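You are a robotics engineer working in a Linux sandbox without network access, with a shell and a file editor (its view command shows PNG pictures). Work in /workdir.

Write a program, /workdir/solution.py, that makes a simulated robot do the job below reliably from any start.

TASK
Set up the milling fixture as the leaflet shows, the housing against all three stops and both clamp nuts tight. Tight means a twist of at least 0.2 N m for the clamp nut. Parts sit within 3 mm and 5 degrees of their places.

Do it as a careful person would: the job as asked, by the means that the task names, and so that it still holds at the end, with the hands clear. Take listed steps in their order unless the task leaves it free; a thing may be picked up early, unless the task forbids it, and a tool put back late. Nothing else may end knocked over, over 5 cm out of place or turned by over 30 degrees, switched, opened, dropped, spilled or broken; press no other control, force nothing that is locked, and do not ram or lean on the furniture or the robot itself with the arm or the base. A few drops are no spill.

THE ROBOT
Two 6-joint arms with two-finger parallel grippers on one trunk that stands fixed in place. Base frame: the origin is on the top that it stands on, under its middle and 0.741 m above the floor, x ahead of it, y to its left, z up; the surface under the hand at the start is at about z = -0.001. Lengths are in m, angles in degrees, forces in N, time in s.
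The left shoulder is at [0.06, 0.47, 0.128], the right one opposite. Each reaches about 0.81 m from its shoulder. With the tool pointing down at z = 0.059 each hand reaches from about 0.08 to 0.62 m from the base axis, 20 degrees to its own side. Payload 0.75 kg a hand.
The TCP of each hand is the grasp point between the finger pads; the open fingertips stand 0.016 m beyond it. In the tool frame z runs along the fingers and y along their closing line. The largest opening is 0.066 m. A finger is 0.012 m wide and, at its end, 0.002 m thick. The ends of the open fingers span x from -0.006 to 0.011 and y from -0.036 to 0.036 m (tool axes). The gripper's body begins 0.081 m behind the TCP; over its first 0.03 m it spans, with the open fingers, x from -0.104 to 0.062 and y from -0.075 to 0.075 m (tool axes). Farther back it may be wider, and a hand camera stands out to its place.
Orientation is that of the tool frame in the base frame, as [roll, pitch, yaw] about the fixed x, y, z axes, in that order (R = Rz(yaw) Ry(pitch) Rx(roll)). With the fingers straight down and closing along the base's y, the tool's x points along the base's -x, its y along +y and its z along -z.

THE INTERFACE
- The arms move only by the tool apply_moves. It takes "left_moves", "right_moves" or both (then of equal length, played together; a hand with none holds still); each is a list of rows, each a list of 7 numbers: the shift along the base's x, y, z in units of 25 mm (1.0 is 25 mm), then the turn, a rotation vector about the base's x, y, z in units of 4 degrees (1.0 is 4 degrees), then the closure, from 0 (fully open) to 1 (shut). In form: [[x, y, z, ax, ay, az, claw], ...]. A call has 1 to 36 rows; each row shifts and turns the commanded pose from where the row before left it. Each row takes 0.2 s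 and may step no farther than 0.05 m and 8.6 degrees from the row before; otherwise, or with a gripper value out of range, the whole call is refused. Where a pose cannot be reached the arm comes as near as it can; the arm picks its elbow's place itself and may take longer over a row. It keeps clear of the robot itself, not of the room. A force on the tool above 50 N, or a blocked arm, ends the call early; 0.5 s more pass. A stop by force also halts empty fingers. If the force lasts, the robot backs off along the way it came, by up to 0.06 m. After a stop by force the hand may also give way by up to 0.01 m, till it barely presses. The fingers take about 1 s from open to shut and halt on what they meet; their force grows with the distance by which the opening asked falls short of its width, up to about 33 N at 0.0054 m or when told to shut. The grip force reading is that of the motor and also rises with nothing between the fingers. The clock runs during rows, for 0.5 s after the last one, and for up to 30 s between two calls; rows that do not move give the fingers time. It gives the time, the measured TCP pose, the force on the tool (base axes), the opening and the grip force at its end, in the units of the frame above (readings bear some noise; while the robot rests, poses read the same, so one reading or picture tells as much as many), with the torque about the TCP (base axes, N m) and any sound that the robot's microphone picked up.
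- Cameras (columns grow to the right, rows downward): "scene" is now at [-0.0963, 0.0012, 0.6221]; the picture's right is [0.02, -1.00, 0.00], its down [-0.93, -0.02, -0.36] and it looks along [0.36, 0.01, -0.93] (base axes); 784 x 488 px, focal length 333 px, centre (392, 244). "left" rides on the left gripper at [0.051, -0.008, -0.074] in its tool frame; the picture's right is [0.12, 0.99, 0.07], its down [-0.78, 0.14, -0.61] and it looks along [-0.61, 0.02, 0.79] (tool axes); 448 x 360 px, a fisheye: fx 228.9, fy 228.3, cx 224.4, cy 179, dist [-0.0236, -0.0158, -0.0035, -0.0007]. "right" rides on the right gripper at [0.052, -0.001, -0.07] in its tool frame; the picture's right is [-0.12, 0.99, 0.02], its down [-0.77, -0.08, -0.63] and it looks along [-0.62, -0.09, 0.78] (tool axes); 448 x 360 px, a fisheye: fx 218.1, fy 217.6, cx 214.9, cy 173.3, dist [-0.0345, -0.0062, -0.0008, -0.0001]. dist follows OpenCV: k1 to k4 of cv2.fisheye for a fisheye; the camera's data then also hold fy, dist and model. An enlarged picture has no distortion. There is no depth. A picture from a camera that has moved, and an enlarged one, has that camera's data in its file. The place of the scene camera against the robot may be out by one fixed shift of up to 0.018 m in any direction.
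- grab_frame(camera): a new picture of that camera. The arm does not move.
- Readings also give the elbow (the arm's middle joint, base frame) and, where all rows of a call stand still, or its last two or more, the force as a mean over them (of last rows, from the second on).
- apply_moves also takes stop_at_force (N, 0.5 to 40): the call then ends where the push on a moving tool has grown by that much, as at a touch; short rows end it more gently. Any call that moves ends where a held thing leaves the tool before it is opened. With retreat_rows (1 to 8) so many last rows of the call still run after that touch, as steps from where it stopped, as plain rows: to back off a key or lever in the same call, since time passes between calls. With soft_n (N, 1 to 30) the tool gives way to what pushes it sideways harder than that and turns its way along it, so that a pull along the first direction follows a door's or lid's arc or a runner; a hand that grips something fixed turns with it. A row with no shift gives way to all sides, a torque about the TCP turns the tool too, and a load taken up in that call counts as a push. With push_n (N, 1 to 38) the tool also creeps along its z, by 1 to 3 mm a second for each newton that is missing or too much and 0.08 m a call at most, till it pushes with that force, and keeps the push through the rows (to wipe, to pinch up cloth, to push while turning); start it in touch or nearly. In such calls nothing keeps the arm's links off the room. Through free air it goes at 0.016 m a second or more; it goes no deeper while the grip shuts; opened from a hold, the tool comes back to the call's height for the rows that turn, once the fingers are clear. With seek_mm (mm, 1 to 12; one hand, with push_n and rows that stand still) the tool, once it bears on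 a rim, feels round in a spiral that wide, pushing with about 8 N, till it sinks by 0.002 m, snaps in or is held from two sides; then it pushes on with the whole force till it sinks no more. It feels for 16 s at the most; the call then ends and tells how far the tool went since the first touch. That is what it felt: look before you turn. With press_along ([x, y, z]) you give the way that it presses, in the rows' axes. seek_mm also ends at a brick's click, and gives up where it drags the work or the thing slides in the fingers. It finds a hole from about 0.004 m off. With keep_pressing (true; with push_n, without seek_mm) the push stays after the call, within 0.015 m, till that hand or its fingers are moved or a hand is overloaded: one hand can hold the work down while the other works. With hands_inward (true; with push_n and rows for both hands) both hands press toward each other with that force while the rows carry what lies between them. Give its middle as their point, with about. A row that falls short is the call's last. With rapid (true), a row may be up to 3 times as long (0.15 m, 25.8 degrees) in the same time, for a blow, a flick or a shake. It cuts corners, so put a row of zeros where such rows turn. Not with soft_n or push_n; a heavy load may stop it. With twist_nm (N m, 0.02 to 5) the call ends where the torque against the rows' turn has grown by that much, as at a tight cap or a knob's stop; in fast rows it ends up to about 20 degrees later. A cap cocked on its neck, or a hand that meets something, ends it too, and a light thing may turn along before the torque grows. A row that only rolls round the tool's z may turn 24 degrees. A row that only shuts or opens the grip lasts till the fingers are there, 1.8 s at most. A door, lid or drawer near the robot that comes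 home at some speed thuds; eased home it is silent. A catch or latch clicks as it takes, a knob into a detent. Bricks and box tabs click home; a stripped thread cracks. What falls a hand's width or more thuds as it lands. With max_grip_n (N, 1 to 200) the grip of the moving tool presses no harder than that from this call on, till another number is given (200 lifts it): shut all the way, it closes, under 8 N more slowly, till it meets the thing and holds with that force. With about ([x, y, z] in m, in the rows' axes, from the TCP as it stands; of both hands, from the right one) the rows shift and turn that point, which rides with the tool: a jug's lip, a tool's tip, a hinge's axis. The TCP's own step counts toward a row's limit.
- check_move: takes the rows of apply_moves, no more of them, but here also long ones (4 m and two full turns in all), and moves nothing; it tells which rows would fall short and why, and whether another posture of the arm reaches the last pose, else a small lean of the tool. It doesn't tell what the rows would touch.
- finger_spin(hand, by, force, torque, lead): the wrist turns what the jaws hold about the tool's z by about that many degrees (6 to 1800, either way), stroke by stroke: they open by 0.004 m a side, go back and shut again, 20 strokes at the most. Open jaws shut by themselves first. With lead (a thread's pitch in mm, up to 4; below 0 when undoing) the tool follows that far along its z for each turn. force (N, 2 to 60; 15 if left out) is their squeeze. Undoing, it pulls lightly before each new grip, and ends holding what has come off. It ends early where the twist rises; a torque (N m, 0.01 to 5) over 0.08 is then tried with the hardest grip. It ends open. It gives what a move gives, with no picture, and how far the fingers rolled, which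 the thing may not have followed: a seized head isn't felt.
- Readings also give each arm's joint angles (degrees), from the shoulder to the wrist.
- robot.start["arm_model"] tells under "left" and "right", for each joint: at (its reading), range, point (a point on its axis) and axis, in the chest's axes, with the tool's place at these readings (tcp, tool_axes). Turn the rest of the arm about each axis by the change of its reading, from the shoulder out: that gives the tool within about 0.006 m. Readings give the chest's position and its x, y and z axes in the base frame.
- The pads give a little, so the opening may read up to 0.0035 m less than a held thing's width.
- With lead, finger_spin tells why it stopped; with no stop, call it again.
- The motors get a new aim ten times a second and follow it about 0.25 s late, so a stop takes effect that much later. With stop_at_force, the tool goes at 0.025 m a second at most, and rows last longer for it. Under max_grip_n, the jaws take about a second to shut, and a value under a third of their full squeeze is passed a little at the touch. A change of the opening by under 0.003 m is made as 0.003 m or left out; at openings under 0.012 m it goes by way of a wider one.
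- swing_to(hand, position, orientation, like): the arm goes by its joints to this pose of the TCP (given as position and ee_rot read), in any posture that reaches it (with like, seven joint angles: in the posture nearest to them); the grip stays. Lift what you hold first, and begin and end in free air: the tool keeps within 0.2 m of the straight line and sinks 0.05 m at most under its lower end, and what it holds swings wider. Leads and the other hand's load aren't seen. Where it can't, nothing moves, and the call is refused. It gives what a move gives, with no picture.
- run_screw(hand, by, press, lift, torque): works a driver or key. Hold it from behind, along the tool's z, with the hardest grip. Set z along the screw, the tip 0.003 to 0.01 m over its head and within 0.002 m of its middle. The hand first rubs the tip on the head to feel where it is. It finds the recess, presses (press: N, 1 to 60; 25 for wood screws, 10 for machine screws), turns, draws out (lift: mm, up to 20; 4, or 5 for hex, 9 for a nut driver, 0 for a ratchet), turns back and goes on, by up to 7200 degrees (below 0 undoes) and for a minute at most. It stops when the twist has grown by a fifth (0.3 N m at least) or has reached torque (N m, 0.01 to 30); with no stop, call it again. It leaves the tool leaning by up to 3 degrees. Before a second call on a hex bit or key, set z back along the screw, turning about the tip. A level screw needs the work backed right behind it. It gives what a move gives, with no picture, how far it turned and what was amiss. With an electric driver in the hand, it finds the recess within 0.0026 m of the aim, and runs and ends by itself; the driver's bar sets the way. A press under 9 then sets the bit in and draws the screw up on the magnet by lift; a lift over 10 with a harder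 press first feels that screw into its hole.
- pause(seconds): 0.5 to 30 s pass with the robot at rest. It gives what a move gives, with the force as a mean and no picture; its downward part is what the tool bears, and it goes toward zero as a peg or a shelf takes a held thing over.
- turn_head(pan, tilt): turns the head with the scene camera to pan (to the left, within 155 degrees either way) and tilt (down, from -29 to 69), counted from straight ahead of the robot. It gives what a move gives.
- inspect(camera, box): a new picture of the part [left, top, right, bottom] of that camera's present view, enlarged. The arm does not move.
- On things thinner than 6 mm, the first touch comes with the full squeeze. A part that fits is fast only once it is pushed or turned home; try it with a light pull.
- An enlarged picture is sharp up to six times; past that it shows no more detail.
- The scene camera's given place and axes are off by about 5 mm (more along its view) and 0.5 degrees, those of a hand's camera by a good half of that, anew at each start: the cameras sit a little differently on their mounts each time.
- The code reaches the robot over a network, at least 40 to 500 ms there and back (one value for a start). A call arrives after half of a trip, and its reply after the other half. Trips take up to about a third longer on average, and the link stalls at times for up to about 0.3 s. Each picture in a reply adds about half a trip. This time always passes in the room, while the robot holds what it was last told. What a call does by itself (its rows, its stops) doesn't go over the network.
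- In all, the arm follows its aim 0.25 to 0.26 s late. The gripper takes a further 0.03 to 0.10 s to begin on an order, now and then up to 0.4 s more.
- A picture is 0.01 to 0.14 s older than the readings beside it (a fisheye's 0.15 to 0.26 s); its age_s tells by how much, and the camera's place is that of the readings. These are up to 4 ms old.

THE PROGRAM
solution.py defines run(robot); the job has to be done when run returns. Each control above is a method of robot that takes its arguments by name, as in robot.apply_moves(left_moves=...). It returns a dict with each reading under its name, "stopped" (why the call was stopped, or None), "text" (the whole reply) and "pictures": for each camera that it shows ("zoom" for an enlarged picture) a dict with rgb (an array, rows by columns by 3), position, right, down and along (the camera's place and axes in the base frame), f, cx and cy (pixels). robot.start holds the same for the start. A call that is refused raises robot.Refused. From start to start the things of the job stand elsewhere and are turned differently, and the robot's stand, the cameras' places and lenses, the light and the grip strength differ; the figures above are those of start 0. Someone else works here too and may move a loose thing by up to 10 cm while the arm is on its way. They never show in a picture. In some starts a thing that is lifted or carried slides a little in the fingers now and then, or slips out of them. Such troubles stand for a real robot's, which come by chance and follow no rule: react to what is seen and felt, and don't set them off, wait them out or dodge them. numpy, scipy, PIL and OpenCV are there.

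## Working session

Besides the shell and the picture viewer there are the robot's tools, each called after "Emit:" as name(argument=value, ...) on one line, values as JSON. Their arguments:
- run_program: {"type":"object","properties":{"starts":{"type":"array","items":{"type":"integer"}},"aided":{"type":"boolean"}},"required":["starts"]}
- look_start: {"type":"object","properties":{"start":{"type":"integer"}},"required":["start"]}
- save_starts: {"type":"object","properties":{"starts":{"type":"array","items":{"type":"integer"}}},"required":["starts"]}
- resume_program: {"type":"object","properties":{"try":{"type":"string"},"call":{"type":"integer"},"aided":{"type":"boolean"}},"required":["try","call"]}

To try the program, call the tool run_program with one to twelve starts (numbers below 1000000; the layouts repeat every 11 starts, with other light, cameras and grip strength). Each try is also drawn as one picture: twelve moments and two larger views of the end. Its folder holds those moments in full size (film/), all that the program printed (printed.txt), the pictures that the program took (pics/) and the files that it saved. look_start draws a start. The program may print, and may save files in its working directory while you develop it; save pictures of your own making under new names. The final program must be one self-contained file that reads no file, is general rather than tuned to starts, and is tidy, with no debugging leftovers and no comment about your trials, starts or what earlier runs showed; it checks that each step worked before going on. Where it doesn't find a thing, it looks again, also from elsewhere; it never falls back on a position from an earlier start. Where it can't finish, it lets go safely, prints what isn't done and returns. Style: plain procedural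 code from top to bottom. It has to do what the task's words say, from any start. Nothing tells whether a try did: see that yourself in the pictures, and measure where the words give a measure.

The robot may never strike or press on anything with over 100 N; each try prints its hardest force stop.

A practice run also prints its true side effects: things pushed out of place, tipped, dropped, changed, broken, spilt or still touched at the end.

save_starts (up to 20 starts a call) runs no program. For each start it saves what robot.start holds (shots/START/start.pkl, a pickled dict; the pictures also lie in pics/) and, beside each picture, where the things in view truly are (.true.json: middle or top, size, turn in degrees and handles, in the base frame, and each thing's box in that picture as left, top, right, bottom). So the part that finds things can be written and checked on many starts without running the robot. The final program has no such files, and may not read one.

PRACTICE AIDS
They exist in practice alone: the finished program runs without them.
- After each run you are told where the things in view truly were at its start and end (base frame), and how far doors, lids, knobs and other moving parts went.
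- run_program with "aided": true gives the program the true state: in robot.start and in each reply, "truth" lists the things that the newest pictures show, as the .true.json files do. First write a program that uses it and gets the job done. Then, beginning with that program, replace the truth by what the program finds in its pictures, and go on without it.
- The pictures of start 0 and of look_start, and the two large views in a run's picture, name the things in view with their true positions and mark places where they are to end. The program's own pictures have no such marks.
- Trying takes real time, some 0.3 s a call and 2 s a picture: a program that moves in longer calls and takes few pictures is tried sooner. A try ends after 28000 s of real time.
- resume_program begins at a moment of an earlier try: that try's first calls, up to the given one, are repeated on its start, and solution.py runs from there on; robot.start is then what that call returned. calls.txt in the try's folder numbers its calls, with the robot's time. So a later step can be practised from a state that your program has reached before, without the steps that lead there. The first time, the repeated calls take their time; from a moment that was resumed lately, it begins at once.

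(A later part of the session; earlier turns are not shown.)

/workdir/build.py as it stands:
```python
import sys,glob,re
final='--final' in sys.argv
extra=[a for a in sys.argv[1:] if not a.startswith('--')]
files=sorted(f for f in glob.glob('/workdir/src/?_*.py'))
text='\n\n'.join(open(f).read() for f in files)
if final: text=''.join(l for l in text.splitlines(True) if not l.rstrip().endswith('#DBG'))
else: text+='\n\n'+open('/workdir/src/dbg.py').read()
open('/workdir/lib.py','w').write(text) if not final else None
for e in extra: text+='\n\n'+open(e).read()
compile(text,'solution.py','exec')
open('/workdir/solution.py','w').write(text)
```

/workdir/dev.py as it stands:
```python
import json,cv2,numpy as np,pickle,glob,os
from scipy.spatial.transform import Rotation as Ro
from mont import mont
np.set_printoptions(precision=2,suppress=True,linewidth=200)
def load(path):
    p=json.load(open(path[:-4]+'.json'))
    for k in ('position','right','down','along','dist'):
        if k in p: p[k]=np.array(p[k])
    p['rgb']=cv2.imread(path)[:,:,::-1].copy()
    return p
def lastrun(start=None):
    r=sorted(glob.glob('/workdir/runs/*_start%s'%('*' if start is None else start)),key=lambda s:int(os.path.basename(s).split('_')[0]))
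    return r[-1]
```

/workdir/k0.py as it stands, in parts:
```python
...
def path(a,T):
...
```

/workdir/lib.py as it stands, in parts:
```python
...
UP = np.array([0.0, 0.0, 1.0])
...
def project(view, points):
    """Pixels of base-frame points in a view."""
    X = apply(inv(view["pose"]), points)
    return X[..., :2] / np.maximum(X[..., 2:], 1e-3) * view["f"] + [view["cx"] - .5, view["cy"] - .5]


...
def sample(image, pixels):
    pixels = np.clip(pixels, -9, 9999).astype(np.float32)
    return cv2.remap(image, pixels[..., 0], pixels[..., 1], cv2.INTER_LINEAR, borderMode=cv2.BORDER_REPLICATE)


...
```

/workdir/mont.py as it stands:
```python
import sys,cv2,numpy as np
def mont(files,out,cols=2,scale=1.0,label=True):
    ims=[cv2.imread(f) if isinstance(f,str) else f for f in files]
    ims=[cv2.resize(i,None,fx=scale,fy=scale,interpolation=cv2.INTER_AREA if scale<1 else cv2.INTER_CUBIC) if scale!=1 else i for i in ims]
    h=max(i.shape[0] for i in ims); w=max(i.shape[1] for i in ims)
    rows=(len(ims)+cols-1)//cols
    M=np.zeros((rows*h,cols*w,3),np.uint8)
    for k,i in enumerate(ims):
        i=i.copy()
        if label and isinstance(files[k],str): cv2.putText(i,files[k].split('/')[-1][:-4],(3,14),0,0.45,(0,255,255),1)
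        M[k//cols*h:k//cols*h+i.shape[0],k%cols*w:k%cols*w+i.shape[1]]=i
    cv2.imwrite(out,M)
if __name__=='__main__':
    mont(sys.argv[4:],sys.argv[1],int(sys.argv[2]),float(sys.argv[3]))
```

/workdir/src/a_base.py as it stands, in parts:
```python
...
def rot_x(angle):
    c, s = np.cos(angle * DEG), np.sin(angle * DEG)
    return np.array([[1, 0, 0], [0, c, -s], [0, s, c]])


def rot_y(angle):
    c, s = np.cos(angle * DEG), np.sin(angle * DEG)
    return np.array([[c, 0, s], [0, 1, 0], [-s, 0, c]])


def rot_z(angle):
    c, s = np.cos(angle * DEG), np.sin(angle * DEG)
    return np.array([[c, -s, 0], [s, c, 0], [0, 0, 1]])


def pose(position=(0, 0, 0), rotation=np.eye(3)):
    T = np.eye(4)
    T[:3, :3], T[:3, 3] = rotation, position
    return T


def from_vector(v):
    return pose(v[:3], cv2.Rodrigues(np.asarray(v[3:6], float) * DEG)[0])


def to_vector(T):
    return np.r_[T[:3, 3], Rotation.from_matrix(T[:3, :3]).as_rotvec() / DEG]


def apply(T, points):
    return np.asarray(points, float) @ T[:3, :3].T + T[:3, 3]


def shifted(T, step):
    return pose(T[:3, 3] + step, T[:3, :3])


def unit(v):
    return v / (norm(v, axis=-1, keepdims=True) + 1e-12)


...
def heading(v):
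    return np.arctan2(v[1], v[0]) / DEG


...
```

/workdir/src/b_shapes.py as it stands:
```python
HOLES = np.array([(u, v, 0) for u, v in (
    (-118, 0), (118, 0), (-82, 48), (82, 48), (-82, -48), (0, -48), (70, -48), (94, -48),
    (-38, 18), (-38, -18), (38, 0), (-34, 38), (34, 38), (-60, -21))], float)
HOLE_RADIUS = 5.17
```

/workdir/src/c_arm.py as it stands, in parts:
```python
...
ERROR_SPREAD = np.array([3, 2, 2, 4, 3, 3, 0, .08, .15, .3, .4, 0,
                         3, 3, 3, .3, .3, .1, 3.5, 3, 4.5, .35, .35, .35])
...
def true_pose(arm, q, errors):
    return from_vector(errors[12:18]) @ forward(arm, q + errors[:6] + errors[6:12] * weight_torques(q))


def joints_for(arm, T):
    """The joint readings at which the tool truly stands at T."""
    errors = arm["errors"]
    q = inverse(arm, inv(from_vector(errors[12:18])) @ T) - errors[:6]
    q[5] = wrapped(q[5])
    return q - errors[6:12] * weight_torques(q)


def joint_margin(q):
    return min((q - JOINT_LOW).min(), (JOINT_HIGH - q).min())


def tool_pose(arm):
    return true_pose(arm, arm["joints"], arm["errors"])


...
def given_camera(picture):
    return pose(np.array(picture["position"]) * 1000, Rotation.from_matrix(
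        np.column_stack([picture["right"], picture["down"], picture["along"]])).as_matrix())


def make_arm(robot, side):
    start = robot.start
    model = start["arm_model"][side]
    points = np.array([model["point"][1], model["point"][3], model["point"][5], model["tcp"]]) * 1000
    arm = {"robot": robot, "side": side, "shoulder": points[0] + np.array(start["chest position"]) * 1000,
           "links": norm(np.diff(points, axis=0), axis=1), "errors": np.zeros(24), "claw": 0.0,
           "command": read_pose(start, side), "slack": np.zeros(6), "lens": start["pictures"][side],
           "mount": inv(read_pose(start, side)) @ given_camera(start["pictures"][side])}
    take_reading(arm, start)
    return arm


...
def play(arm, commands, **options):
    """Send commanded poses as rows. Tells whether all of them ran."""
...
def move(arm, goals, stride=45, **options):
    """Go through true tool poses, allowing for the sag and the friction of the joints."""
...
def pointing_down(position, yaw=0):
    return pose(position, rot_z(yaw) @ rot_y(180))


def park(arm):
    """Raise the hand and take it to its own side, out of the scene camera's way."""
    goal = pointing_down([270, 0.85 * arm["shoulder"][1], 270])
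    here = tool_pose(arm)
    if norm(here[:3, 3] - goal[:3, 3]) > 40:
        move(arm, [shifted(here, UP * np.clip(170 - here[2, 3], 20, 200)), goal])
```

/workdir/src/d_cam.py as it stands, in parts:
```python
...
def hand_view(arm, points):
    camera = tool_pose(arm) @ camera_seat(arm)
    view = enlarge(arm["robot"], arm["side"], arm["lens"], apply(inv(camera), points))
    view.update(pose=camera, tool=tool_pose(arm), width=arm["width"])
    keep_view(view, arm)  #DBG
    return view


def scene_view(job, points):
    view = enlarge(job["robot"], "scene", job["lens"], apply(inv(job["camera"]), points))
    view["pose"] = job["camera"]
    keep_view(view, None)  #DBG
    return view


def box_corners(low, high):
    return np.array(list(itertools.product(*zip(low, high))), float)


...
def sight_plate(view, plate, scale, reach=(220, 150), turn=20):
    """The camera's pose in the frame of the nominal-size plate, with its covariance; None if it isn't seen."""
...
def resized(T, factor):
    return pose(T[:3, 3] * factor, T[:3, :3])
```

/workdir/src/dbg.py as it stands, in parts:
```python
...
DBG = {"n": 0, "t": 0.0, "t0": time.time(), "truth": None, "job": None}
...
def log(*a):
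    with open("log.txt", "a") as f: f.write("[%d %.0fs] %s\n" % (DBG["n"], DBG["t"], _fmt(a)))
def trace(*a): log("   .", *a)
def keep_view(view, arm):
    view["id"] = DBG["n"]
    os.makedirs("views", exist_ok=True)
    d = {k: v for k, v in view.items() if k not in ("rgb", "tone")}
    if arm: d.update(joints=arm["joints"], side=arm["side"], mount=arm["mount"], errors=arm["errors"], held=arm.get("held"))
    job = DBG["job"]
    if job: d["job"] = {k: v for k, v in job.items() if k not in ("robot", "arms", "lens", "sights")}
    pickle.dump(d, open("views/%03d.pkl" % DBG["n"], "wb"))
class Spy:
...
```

View /workdir/v/a.png

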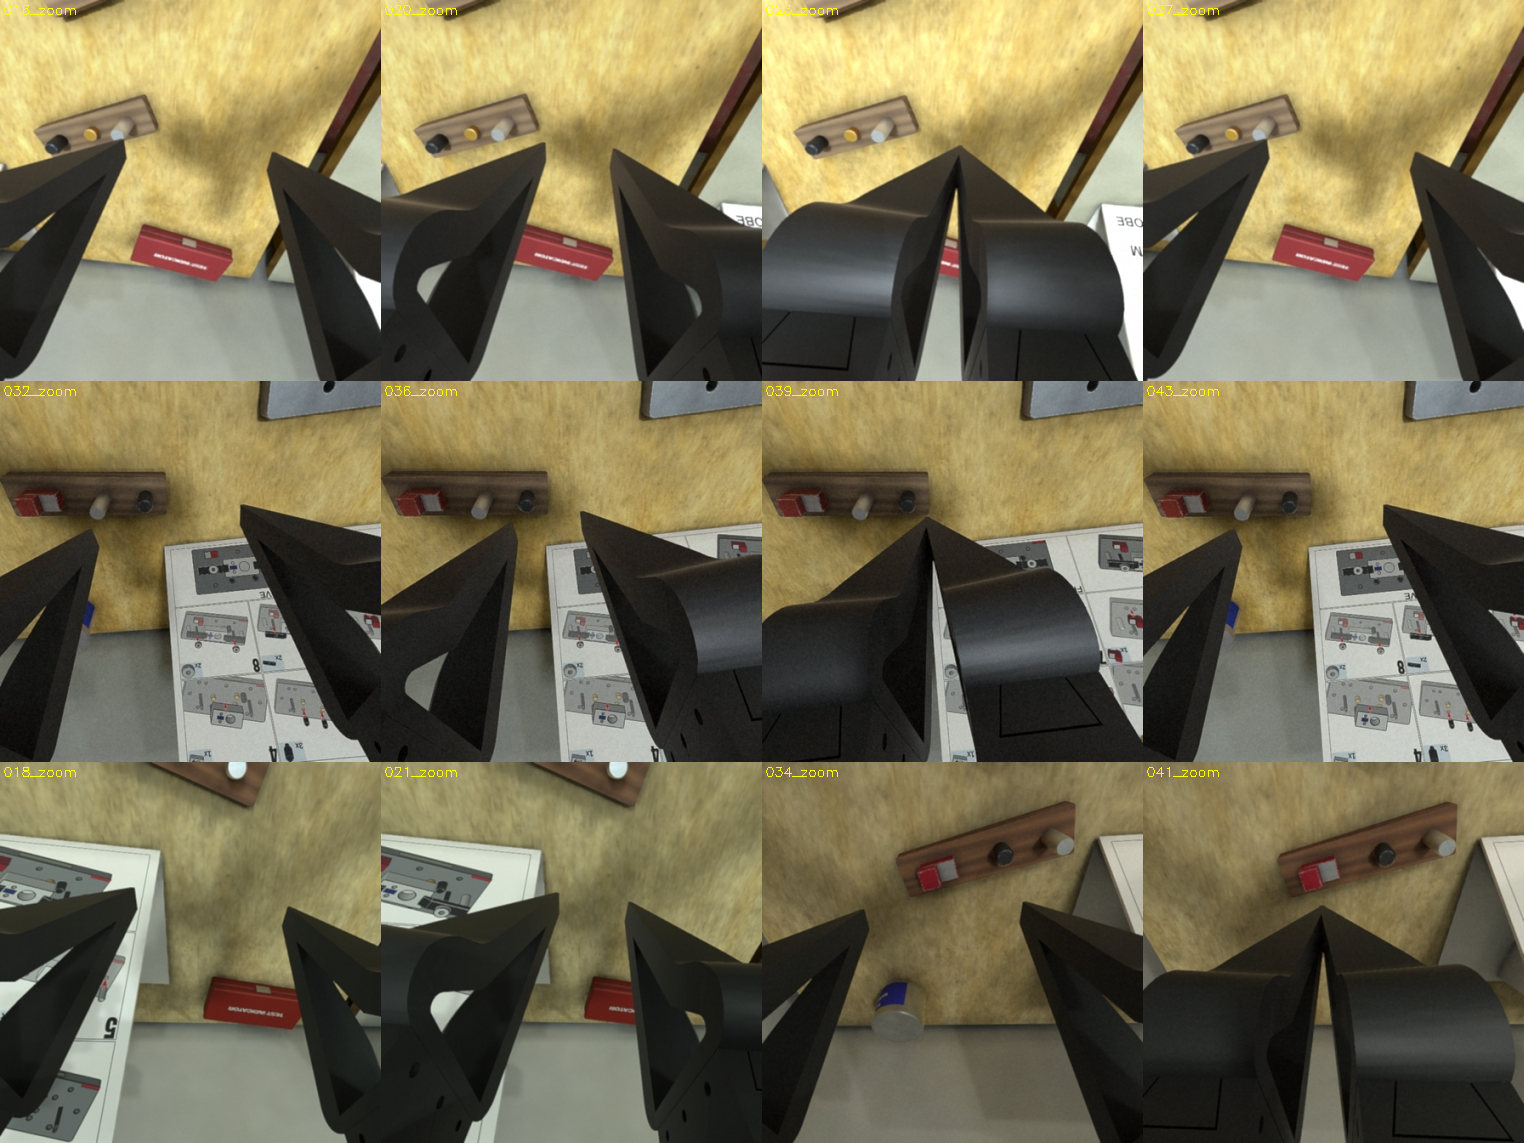

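```bash
cd /workdir && python3 - <<'EOF'
import re
s=open('src/dbg.py').read()
s=s.replace('''    if arm: d.update''','''    d["png"] = cv2.imencode(".png", view["rgb"])[1]
    if arm: d.update''')
open('src/dbg.py','w').write(s)
import glob,pickle,cv2
for r in glob.glob('runs/009_*'):
    for v,p in zip(sorted(glob.glob(r+'/views/*')),sorted(glob.glob(r+'/pics/*zoom.png'))):
        d=pickle.load(open(v,'rb'));d['png']=cv2.imencode('.png',cv2.imread(p)[:,:,::-1])[1];pickle.dump(d,open(v,'wb'))
EOF
cat >> dev.py <<'EOF'
def lv(run,n=None):
    d=pickle.load(open(run if n is None else '%s/views/%03d.pkl'%(run,n),'rb'))
    d['rgb']=cv2.imdecode(d.pop('png'),1); d['tone']=np.log(d['rgb'].astype('f4')+20)
    return d
def views(run): return [lv(f) for f in sorted(glob.glob(run+'/views/*.pkl'),key=lambda f:int(os.path.basename(f)[:-4]))]
def calls(run):
    out=[]
    with open(run+'/calls.pkl','rb') as f:
        while True:
            try: out.append(pickle.load(f))
            except EOFError: return out
def bgr(v,k=1):
    im=cv2.resize(v['rgb'][:,:,::-1],None,fx=k,fy=k,interpolation=cv2.INTER_CUBIC if k>=1 else cv2.INTER_AREA).copy()
    cv2.putText(im,str(v.get('id','')),(3,14),0,0.5,(0,255,255),1); return im
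def dots(im,uv,k=1,c=(0,255,0),r=1):
    for u,v in np.reshape(uv,(-1,2)):
        if abs(u)<5000 and abs(v)<5000: cv2.circle(im,(int(round(((u+.5)*k-.5)*16)),int(round(((v+.5)*k-.5)*16))),int(r*12),c,-1,cv2.LINE_AA,4)
    return im
EOF
cat > src/g_calib.py <<'EOF'
# ---------------------------------------------------------------- measuring the robot against the plate

# Views of the plate: wrist roll, tilt outward, tilt sideways, distance of the camera.
CALIBRATION_VIEWS = ((0, 35, 0, 300), (-70, 20, 18, 240), (-150, 5, 0, 200), (-75, 0, 0, 190), (0, -5, 0, 190),
                     (75, 0, 0, 190), (150, 5, 0, 200), (70, 20, -18, 240), (0, 5, 0, 290))


def adjust(job):
    """Fit the plate's pose and size and the errors of both arms and all cameras to what has been seen."""
    arms = job["arms"]
    spread = np.r_[50, 50, 8, 20, .08, 11, 11, 12, .6, .6, .6, ERROR_SPREAD, ERROR_SPREAD]

    def unpack(x):
        y = x * spread
        plate = pose([*job["first plate"][:2, 3] + y[:2], PLATE_HEIGHT - 3 + y[2]],
                     rot_z(heading(job["first plate"][:, 0]) + y[3]))
        return plate, 1 + y[4], given_camera(job["lens"]) @ from_vector(y[5:11]), y[11:].reshape(2, -1)

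    def misfit(x):
        plate, scale, camera, errors = unpack(x)
        terms = [x, job["sight"][1] @ to_vector(job["sight"][0] @ inv(resized(inv(plate) @ camera, 1 / scale)))]
        for arm, own in zip(arms, errors):
            seat = from_vector(own[18:]) @ arm["mount"]
            terms += [(apply(seat, tip) - FINGERTIPS) / .25 for tip in arm["fingertips seen"]]
            for q, seen, weight in arm["sights"]:
                expected = resized(inv(plate) @ true_pose(arm, q, own) @ seat, 1 / scale)
                terms.append(weight @ to_vector(seen @ inv(expected)))
        return np.concatenate(terms)

    fit = least_squares(misfit, job.get("fit", np.zeros(len(spread))), max_nfev=5, method="dogbox", x_scale=10)
    job["fit"] = fit.x
    job["plate"], job["scale"], job["camera"], errors = unpack(fit.x)
    job["table"] = job["plate"][2, 3] - PLATE_HEIGHT * job["scale"]
    for arm, own in zip(arms, errors):
        arm["errors"] = own
    DBG["fit"] = fit  #DBG
    log("adjust rms", np.sqrt(np.mean(fit.fun[len(spread):] ** 2)), "max", np.abs(fit.fun[len(spread):]).max(), "plate", job["plate"][:3, 3], heading(job["plate"][:, 0]), "len", job["scale"] * 280, "table", job["table"])  #DBG


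def sight_weight(covariance):
    return np.linalg.cholesky(inv(covariance + np.diag([.3, .3, .25, .06, .06, .05]) ** 2)).T


def look_at_plate(job, arm, roll, outward, sideways, distance):
    """Take the hand to one view of the plate and note where its camera truly is."""
    aim = apply(job["plate"], [-np.sign(arm["shoulder"][1]) * 25, 10, 0])
    turn = rot_z(heading(aim - arm["shoulder"])) @ rot_x(sideways) @ rot_y(180 - outward) @ rot_z(roll)
    gaze = turn @ rot_y(-45 if distance > 250 and outward < 20 else -12)[:, 2]
    goal = pose(aim - gaze * distance - turn @ arm["mount"][:3, 3], turn)
    goal[2, 3] = max(goal[2, 3], 130)
    for _ in range(12):
        if joint_margin(joints_for(arm, goal)) > 0 and clearance(job, goal, 66) > 15:
            break
        goal = shifted(goal, unit(np.array([230, arm["shoulder"][1], 220]) - goal[:3, 3]) * 15)
    move(arm, [goal])
    play(arm, [arm["command"]])
    view = hand_view(arm, apply(job["plate"], (HOLES * [1.15, 1.4, 1]) * job["scale"]))
    seen = sight_plate(view, job["plate"], job["scale"])
    trace("calibration view", view["id"], goal[:3, 3], arm["joints"], seen is not None)  #DBG
    if seen:
        arm["sights"].append((arm["joints"], seen[0], sight_weight(seen[1])))
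EOF
cat >> src/b_shapes.py <<'EOF'
PLATE_HEIGHT = 18
FINGERTIPS = np.array([0, 0, 16.0])
EOF
sed -i 's/"lens": start\["pictures"\]\[side\],/"lens": start["pictures"][side],\n           "sights": [], "fingertips seen": [], "held": None,/' src/c_arm.py
cat > x2.py <<'EOF'
def clearance(job,T,w):
    P=apply(T,box_corners((-104,-40,-111),(62,40,-81)))
    return norm(P[:,:2],axis=1).min()-40
def run(robot):
    robot=Spy(robot)
    A=[make_arm(robot,h) for h in('left','right')]
    for a in A: park(a)
    robot.turn_head(pan=0,tilt=66)
    lens=robot.grab_frame(camera='scene')['pictures']['scene']
    job=dict(robot=robot,lens=lens,camera=given_camera(lens),arms=A);DBG['job']=job
    v=scene_view(job,box_corners((20,-290,14),(380,290,14)))
    seen=sight_plate(v,pose((200,0,14),rot_z(-90)),1,(290,180),180)
    job['first plate']=v['pose']@inv(seen[0]); job['sight']=(seen[0],sight_weight(seen[1]))
    adjust(job)
    for a in A:
        for i,c in enumerate(CALIBRATION_VIEWS):
            look_at_plate(job,a,*c)
            if i in(0,8): adjust(job)
        log(a['errors'])
        park(a)
    log(np.sqrt(np.diag(inv(DBG['fit'].jac.T@DBG['fit'].jac)))[11:35]*ERROR_SPREAD)
    L,R=A
    def lookat(a,p,az,dist,elev,half):
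        p=np.array(p,float)
        turn=rot_z(az)@rot_y(180-(90-elev-15)); gaze=turn@rot_y(-15)[:,2]
        g=pose(p-gaze*dist-turn@a['mount'][:3,3],turn); log('look',g[:3,3],joints_for(a,g))
        move(a,[g]);play(a,[a['command']])
        return hand_view(a,p+box_corners([-half]*3,[half]*3))
    # gripper of the right hand, seen by the left
    move(R,[pointing_down([230,-60,150],90)])
    lookat(L,[230,-60,190],-72,300,12,50)
    hand_view(L,[230,-60,160]+box_corners([-35]*3,[35]*3))
    hand_view(L,[230,-60,230]+box_corners([-95]*3,[95]*3))
    for yaw in(108,18):
        move(R,[pointing_down([230,-60,150],yaw)]);play(R,[R['command']])
        log('R',DBG['n']+1,tool_pose(R).tolist())
        hand_view(L,[230,-60,160]+box_corners([-35]*3,[35]*3))
        hand_view(L,[230,-60,230]+box_corners([-95]*3,[95]*3))
    park(R)
    lookat(L,[0,0,80],-100,300,25,90)
    lookat(L,apply(job['plate'],[-79,0,45]),-72,190,30,22)
    hand_view(L,apply(job['plate'],box_corners((-140,-70,-20),(-100,70,0))))
    park(L)
    for name,a in(('bearing housing',R),('strap clamp',R),('setting block',R),('clamp nut',L)):
        t=[t for t in robot.start['truth'] if t['name']==name][0];p=np.array(t['centre'])*1000
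        lookat(a,p,heading(p-a['shoulder']),170,88,t['size'][0]*500+3)
        park(a)
    log('real',time.time()-DBG['t0'])
EOF
python3 build.py x2.py
```

```text
(no output)
```

Emit:
run_program(starts=[7], aided=true)

```text
start 7: the program ran to its end; ended at 124 s after 100 calls; force stops 0; side effects: none; picture: runs/010_start7/film.png
truly, at the start (base frame, m): fixture plate middle [0.193, -0.095, 0.035], turned -90.0 degrees; rest pad middle [0.342, 0.198, 0.013], turned -14.0 degrees; rest pad middle [0.178, 0.245, 0.013], turned 45.0 degrees; rest pad middle [0.195, 0.2, 0.013], turned 0.0 degrees; stop pin middle [0.359, 0.153, 0.02], turned -19.0 degrees; stop pin middle [0.323, -0.364, 0.02], turned 107.0 degrees; stop pin middle [0.161, 0.29, 0.02], turned 120.0 degrees; heel post middle [0.325, 0.243, 0.028], turned -64.0 degrees; heel post middle [0.317, -0.411, 0.028], turned 65.0 degrees; setting block middle [0.308, -0.478, 0.021], turned 82.0 degrees; bearing housing middle [0.143, -0.316, 0.009], turned -63.0 degrees; strap clamp middle [-0.005, -0.21, 0.0], turned -63.0 degrees; strap clamp middle [0.185, -0.518, 0.0], turned -85.0 degrees; clamp nut middle [0.052, 0.187, 0.002], turned -54.0 degrees; clamp nut middle [0.116, 0.099, 0.002], turned -62.0 degrees; heel block middle [0.315, -0.431, 0.004], turned -98.0 degrees
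truly, at the end (base frame, m): fixture plate middle [0.193, -0.095, 0.035], turned -90.0 degrees; rest pad middle [0.342, 0.198, 0.013], turned -14.0 degrees; rest pad middle [0.178, 0.245, 0.013], turned 45.0 degrees; rest pad middle [0.195, 0.2, 0.013], turned 0.0 degrees; stop pin middle [0.359, 0.153, 0.02], turned -19.0 degrees; stop pin middle [0.323, -0.364, 0.02], turned 107.0 degrees; stop pin middle [0.161, 0.29, 0.02], turned 120.0 degrees; heel post middle [0.325, 0.243, 0.028], turned -64.0 degrees; heel post middle [0.317, -0.411, 0.028], turned 65.0 degrees; setting block middle [0.308, -0.478, 0.021], turned 82.0 degrees; bearing housing middle [0.143, -0.316, 0.009], turned -63.0 degrees; strap clamp middle [-0.005, -0.21, 0.0], turned -63.0 degrees; strap clamp middle [0.185, -0.518, 0.0], turned -85.0 degrees; clamp nut middle [0.052, 0.187, 0.002], turned -54.0 degrees; clamp nut middle [0.116, 0.099, 0.002], turned -62.0 degrees; heel block middle [0.315, -0.431, 0.004], turned -98.0 degrees
```

```bash
cd /workdir && python3 - <<'EOF'
from dev import *
r=lastrun();print(open(r+'/log.txt').read()[:4500])
V=views(r)
mont([bgr(v) for v in V[22:34]],'v/a.png',4,0.88)
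EOF
```

```text
[5 4s] adjust rms 0.10 max 0.17 plate [ 190.32 -104.57   14.61] -90.61 len 275.32 table -3.08
[8 8s]    . calibration view 8 [165.1   54.86 187.98] [-75.72   3.99 102.14  -0.51  38.77   0.14] True
[8 8s] adjust rms 0.08 max 0.21 plate [ 193.03 -105.47   13.8 ] -90.67 len 275.76 table -3.93
[11 11s]    . calibration view 11 [141.36 -39.35 158.97] [-89.66  32.67  68.15  24.96  66.62 -87.82] True
[14 15s]    . calibration view 14 [203.3  -64.39 136.9 ] [ -74.91   53.26   33.64   -1.09   89.78 -148.66] True
[17 19s]    . calibration view 17 [212.15 -66.91 132.41] [-74.43  59.37  23.27   0.08  96.92 -73.52] True
[20 22s]    . calibration view 20 [209.3  -39.31 139.38] [-73.1   54.57  30.33  -1.31  99.75   2.37] True
[23 25s]    . calibration view 23 [196.47 -69.   132.4 ] [-74.8   58.62  22.83  -1.45  98.91  75.79] True
[26 29s]    . calibration view 26 [196.97 -64.95 136.81] [-75.9   51.96  35.42   0.37  88.69 150.75] True
[29 33s]    . calibration view 29 [235.99 -12.79 158.54] [-61.73  30.42  71.   -24.41  62.77  88.77] True
[32 36s]    . calibration view 32 [159.93  81.98 133.02] [-75.95  16.51  90.14   0.98  66.96  -0.44] True
[32 36s] adjust rms 0.51 max 2.23 plate [188.85 -95.59  16.11] -90.65 len 268.98 table -1.18
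[32 36s] [-0.53 -0.19  0.07  0.65 -0.1  -1.01 -0.   -0.    0.   -0.    0.04  0.   -0.31 -0.51  0.57  0.03  0.08  0.    6.98  0.31 -0.98 -0.19  0.29 -0.01]
[36 43s]    . calibration view 36 [ 150.81 -248.92  192.08] [ 67.87 -35.68 130.09   0.6   49.9   -0.33] True
[36 43s] adjust rms 0.49 max 2.23 plate [193.73 -94.53  16.13] -90.23 len 268.98 table -1.17
[39 47s]    . calibration view 39 [ 227.59 -186.79  163.74] [  43.25   -0.49  109.3    29.77   63.54 -101.67] True
[42 50s]    . calibration view 42 [ 190.13 -133.28  139.84] [  67.24   12.63   95.42    0.92   68.74 -149.01] True
[45 54s]    . calibration view 45 [ 196.   -110.2   131.14] [ 67.59  19.46  88.03   2.18  72.11 -74.17] True
[48 58s]    . calibration view 48 [ 214.49 -100.54  130.  ] [66.49 25.14 80.52  0.57 79.23  0.58] True
[51 61s]    . calibration view 51 [ 214.92 -123.88  131.14] [64.65 18.77 88.78  0.72 72.96 73.93] True
[54 64s]    . calibration view 54 [ 198.   -139.56  139.6 ] [ 65.66  11.79  95.88   1.71  68.65 150.41] True
[57 68s]    . calibration view 57 [ 139.73 -156.24  162.6 ] [ 88.68  -2.62 111.23 -26.07  60.67 100.03] True
[60 71s]    . calibration view 60 [ 143.76 -273.28  136.44] [ 64.76 -17.93 124.6    3.06  67.83  -2.49] True
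[60 71s] adjust rms 0.61 max 2.80 plate [192.14 -94.76  15.77] -90.36 len 268.95 table -1.52
[60 71s] [ 0.36 -0.02  0.01 -0.74 -0.68 -1.08 -0.    0.01  0.04  0.    0.07 -0.   -0.59 -0.1   0.28 -0.16 -0.16 -0.01  3.67  4.65 -2.29  0.05  0.01 -0.02]
[61 75s] [0.26 0.3  0.46 0.06 0.1  0.36 0.   0.01 0.11 0.19 0.18 0.   2.85 2.16 2.38 0.23 0.1  0.1  0.19 0.16 0.82 0.04 0.05 0.35]
[62 77s] look [164.74 137.4  262.48] [-72.99 -23.93 124.49   3.31  16.6   -3.28]
[69 84s] R 70 [[0.31140957064283087, -0.950262587167736, -0.005009465173895411, 231.46572293933434], [-0.9502736472041312, -0.31139334300485433, -0.003765814867952675, -58.382992261443626], [0.0020185988720497557, 0.00593307353248921, -0.9999803617556957, 146.81535088022773], [0.0, 0.0, 0.0, 1.0]]
[73 87s] R 74 [[-0.9495651125554293, -0.3132011325143664, 0.015203539367952405, 231.156382951759], [-0.31336778269227283, 0.9495775780956146, -0.010151647580361751, -58.35397843436715], [-0.011257432572445557, -0.014403949798079171, -0.99983288425721, 145.07324981772007], [0.0, 0.0, 0.0, 1.0]]
[76 90s] look [ 31.3  183.62 197.39] [-90.94 -30.86 133.44 -14.75  28.65  19.2 ]
[79 93s] look [166.89  60.06 138.95] [-76.93   4.73 116.08  13.97  14.91 -16.75]
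[84 98s] look [ 158.8  -292.63   98.35] [ 60.33  -3.04 121.14   0.72  75.36   0.02]
[88 104s] look [  -9.06 -182.08   89.35] [103.01  14.25 103.64   0.7   75.42   0.39]
[92 112s] look [ 335.96 -481.73  110.35] [ -2.81   9.57 105.38   0.75  78.72   0.42]
[96 116s] look [ 50.23 162.47  91.34] [-91.66  16.31 100.85  -0.62  76.05   0.73]
[100 124s] real 80.30
```

View /workdir/v/a.png

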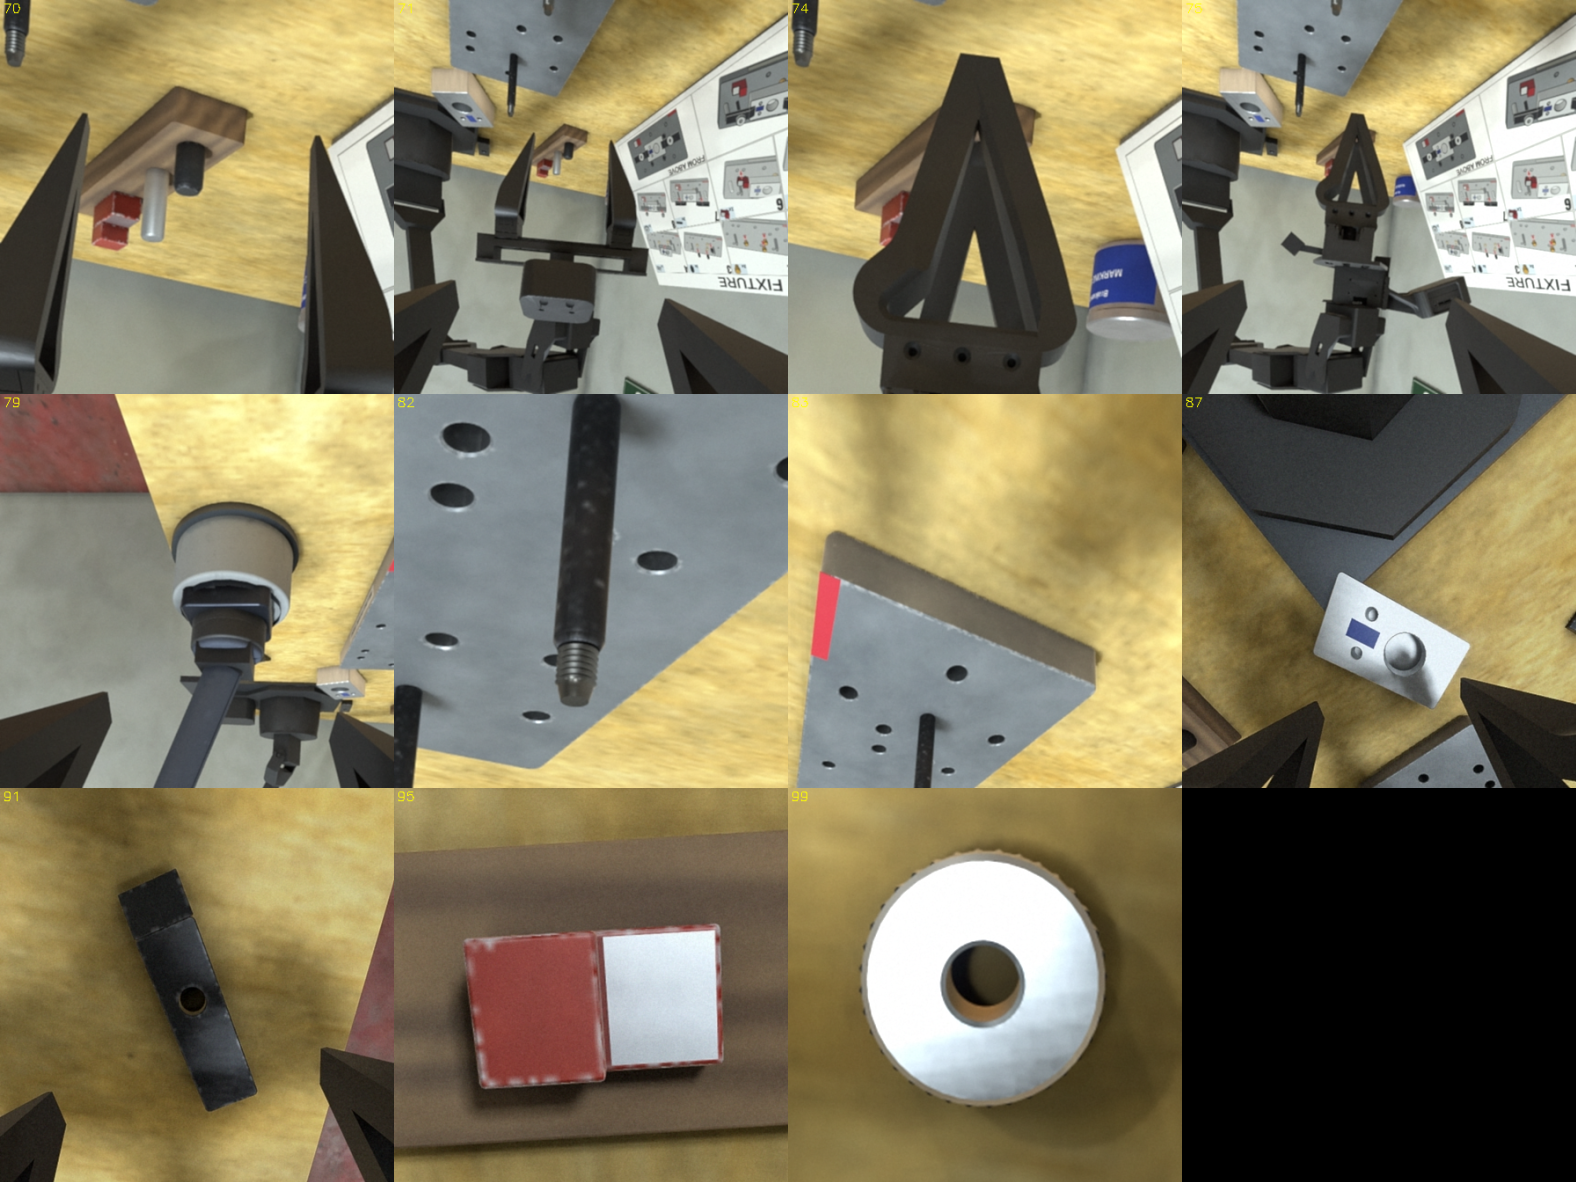

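```bash
cd /workdir && cat >> dev.py <<'EOF'
def grid(v,o,eu,ev,ur,vr,size=500,step=5):
    import lib
    k=size/max(ur[1]-ur[0],vr[1]-vr[0])
    u,w=np.meshgrid(ur[0]+np.arange(int((ur[1]-ur[0])*k))/k,vr[1]-np.arange(int((vr[1]-vr[0])*k))/k)
    P=np.array(o)+u[...,None]*np.array(eu)+w[...,None]*np.array(ev)
    im=lib.sample(v['rgb'],lib.project(v,P))[:,:,::-1]; im=(255*(im/255.)**.7).astype('u1');g=im.copy()
    for a in range(int(np.ceil(ur[0]/step))*step,int(ur[1]),step):
        x=int(round((a-ur[0])*k));cv2.line(g,(x,0),(x,9999),(0,255,0),1)
        if a%(2*step)==0: cv2.putText(im,str(a),(x+1,12),0,.38,(0,0,255),1)
    for a in range(int(np.ceil(vr[0]/step))*step,int(vr[1]),step):
        y=int(round((vr[1]-a)*k));cv2.line(g,(0,y),(9999,y),(0,255,0),1)
        if a%(2*step)==0: cv2.putText(im,str(a),(1,y-1),0,.38,(0,0,255),1)
    return cv2.addWeighted(im,.8,g,.2,0)
EOF
python3 - <<'EOF'
from dev import *
from lib import *
r=lastrun();V={v['id']:v for v in views(r)};J=V[99]['job'];s=J['scale'];W=J['plate']
T1=np.array([[0.3114,-0.95026,-0.005,231.4657],[-0.95027,-0.31139,-0.00377,-58.383],[0.002,0.0059,-0.99998,146.815],[0,0,0,1]])
T2=np.array([[-0.94957,-0.3132,0.0152,231.156],[-0.31337,0.94958,-0.01015,-58.354],[-0.01126,-0.0144,-0.99983,145.073],[0,0,0,1]])
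ims=[grid(V[70],apply(T1,[6,0,0]),T1[:3,1],T1[:3,2],(-60,60),(-60,25)),
 grid(V[74],apply(T2,[0,35,0]),T2[:3,0],T2[:3,2],(-45,45),(-65,25)),
 grid(V[75],apply(T2,[0,10,0]),T2[:3,0],T2[:3,2],(-130,100),(-200,30),step=10),
 grid(V[71],apply(T1,[-20,0,0]),T1[:3,1],T1[:3,2],(-115,115),(-200,30),step=10)]
o=apply(W,[-82*s,0,0]);d=unit(np.cross(UP,o-V[82]['pose'][:3,3]))
ims.append(grid(V[82],o,d*s,UP*s,(-12,12),(46,70),step=1))
ims.append(grid(V[83],apply(W,[-140*s,0,0]),W[:3,1]*s,UP*s,(40,75),(-28,7),step=2))
d=unit(np.cross(UP,-V[79]['pose'][:3,3]))
mont(ims,'v/a.png',3)
ims=[grid(V[79],[0,0,0],d,UP,(-110,110),(-20,200),step=10)]
t=W[2,3]-20*s
for n,c,yaw,h,w,st in((87,(143,-316),-63,30,56,5),(91,(-5,-210),-63,12,52,5),(95,(308,-478),82,48,26,2),(95,(308,-478),82,35,26,2),(99,(52,187),0,15,20,1)):
    R=rot_z(yaw);ims.append(grid(V[n],[*c,t+h*s],R[:,0]*s,R[:,1]*s,(-w,w),(-w,w),step=st))
mont(ims,'v/b.png',3)
EOF
```

```text
(no output)
```

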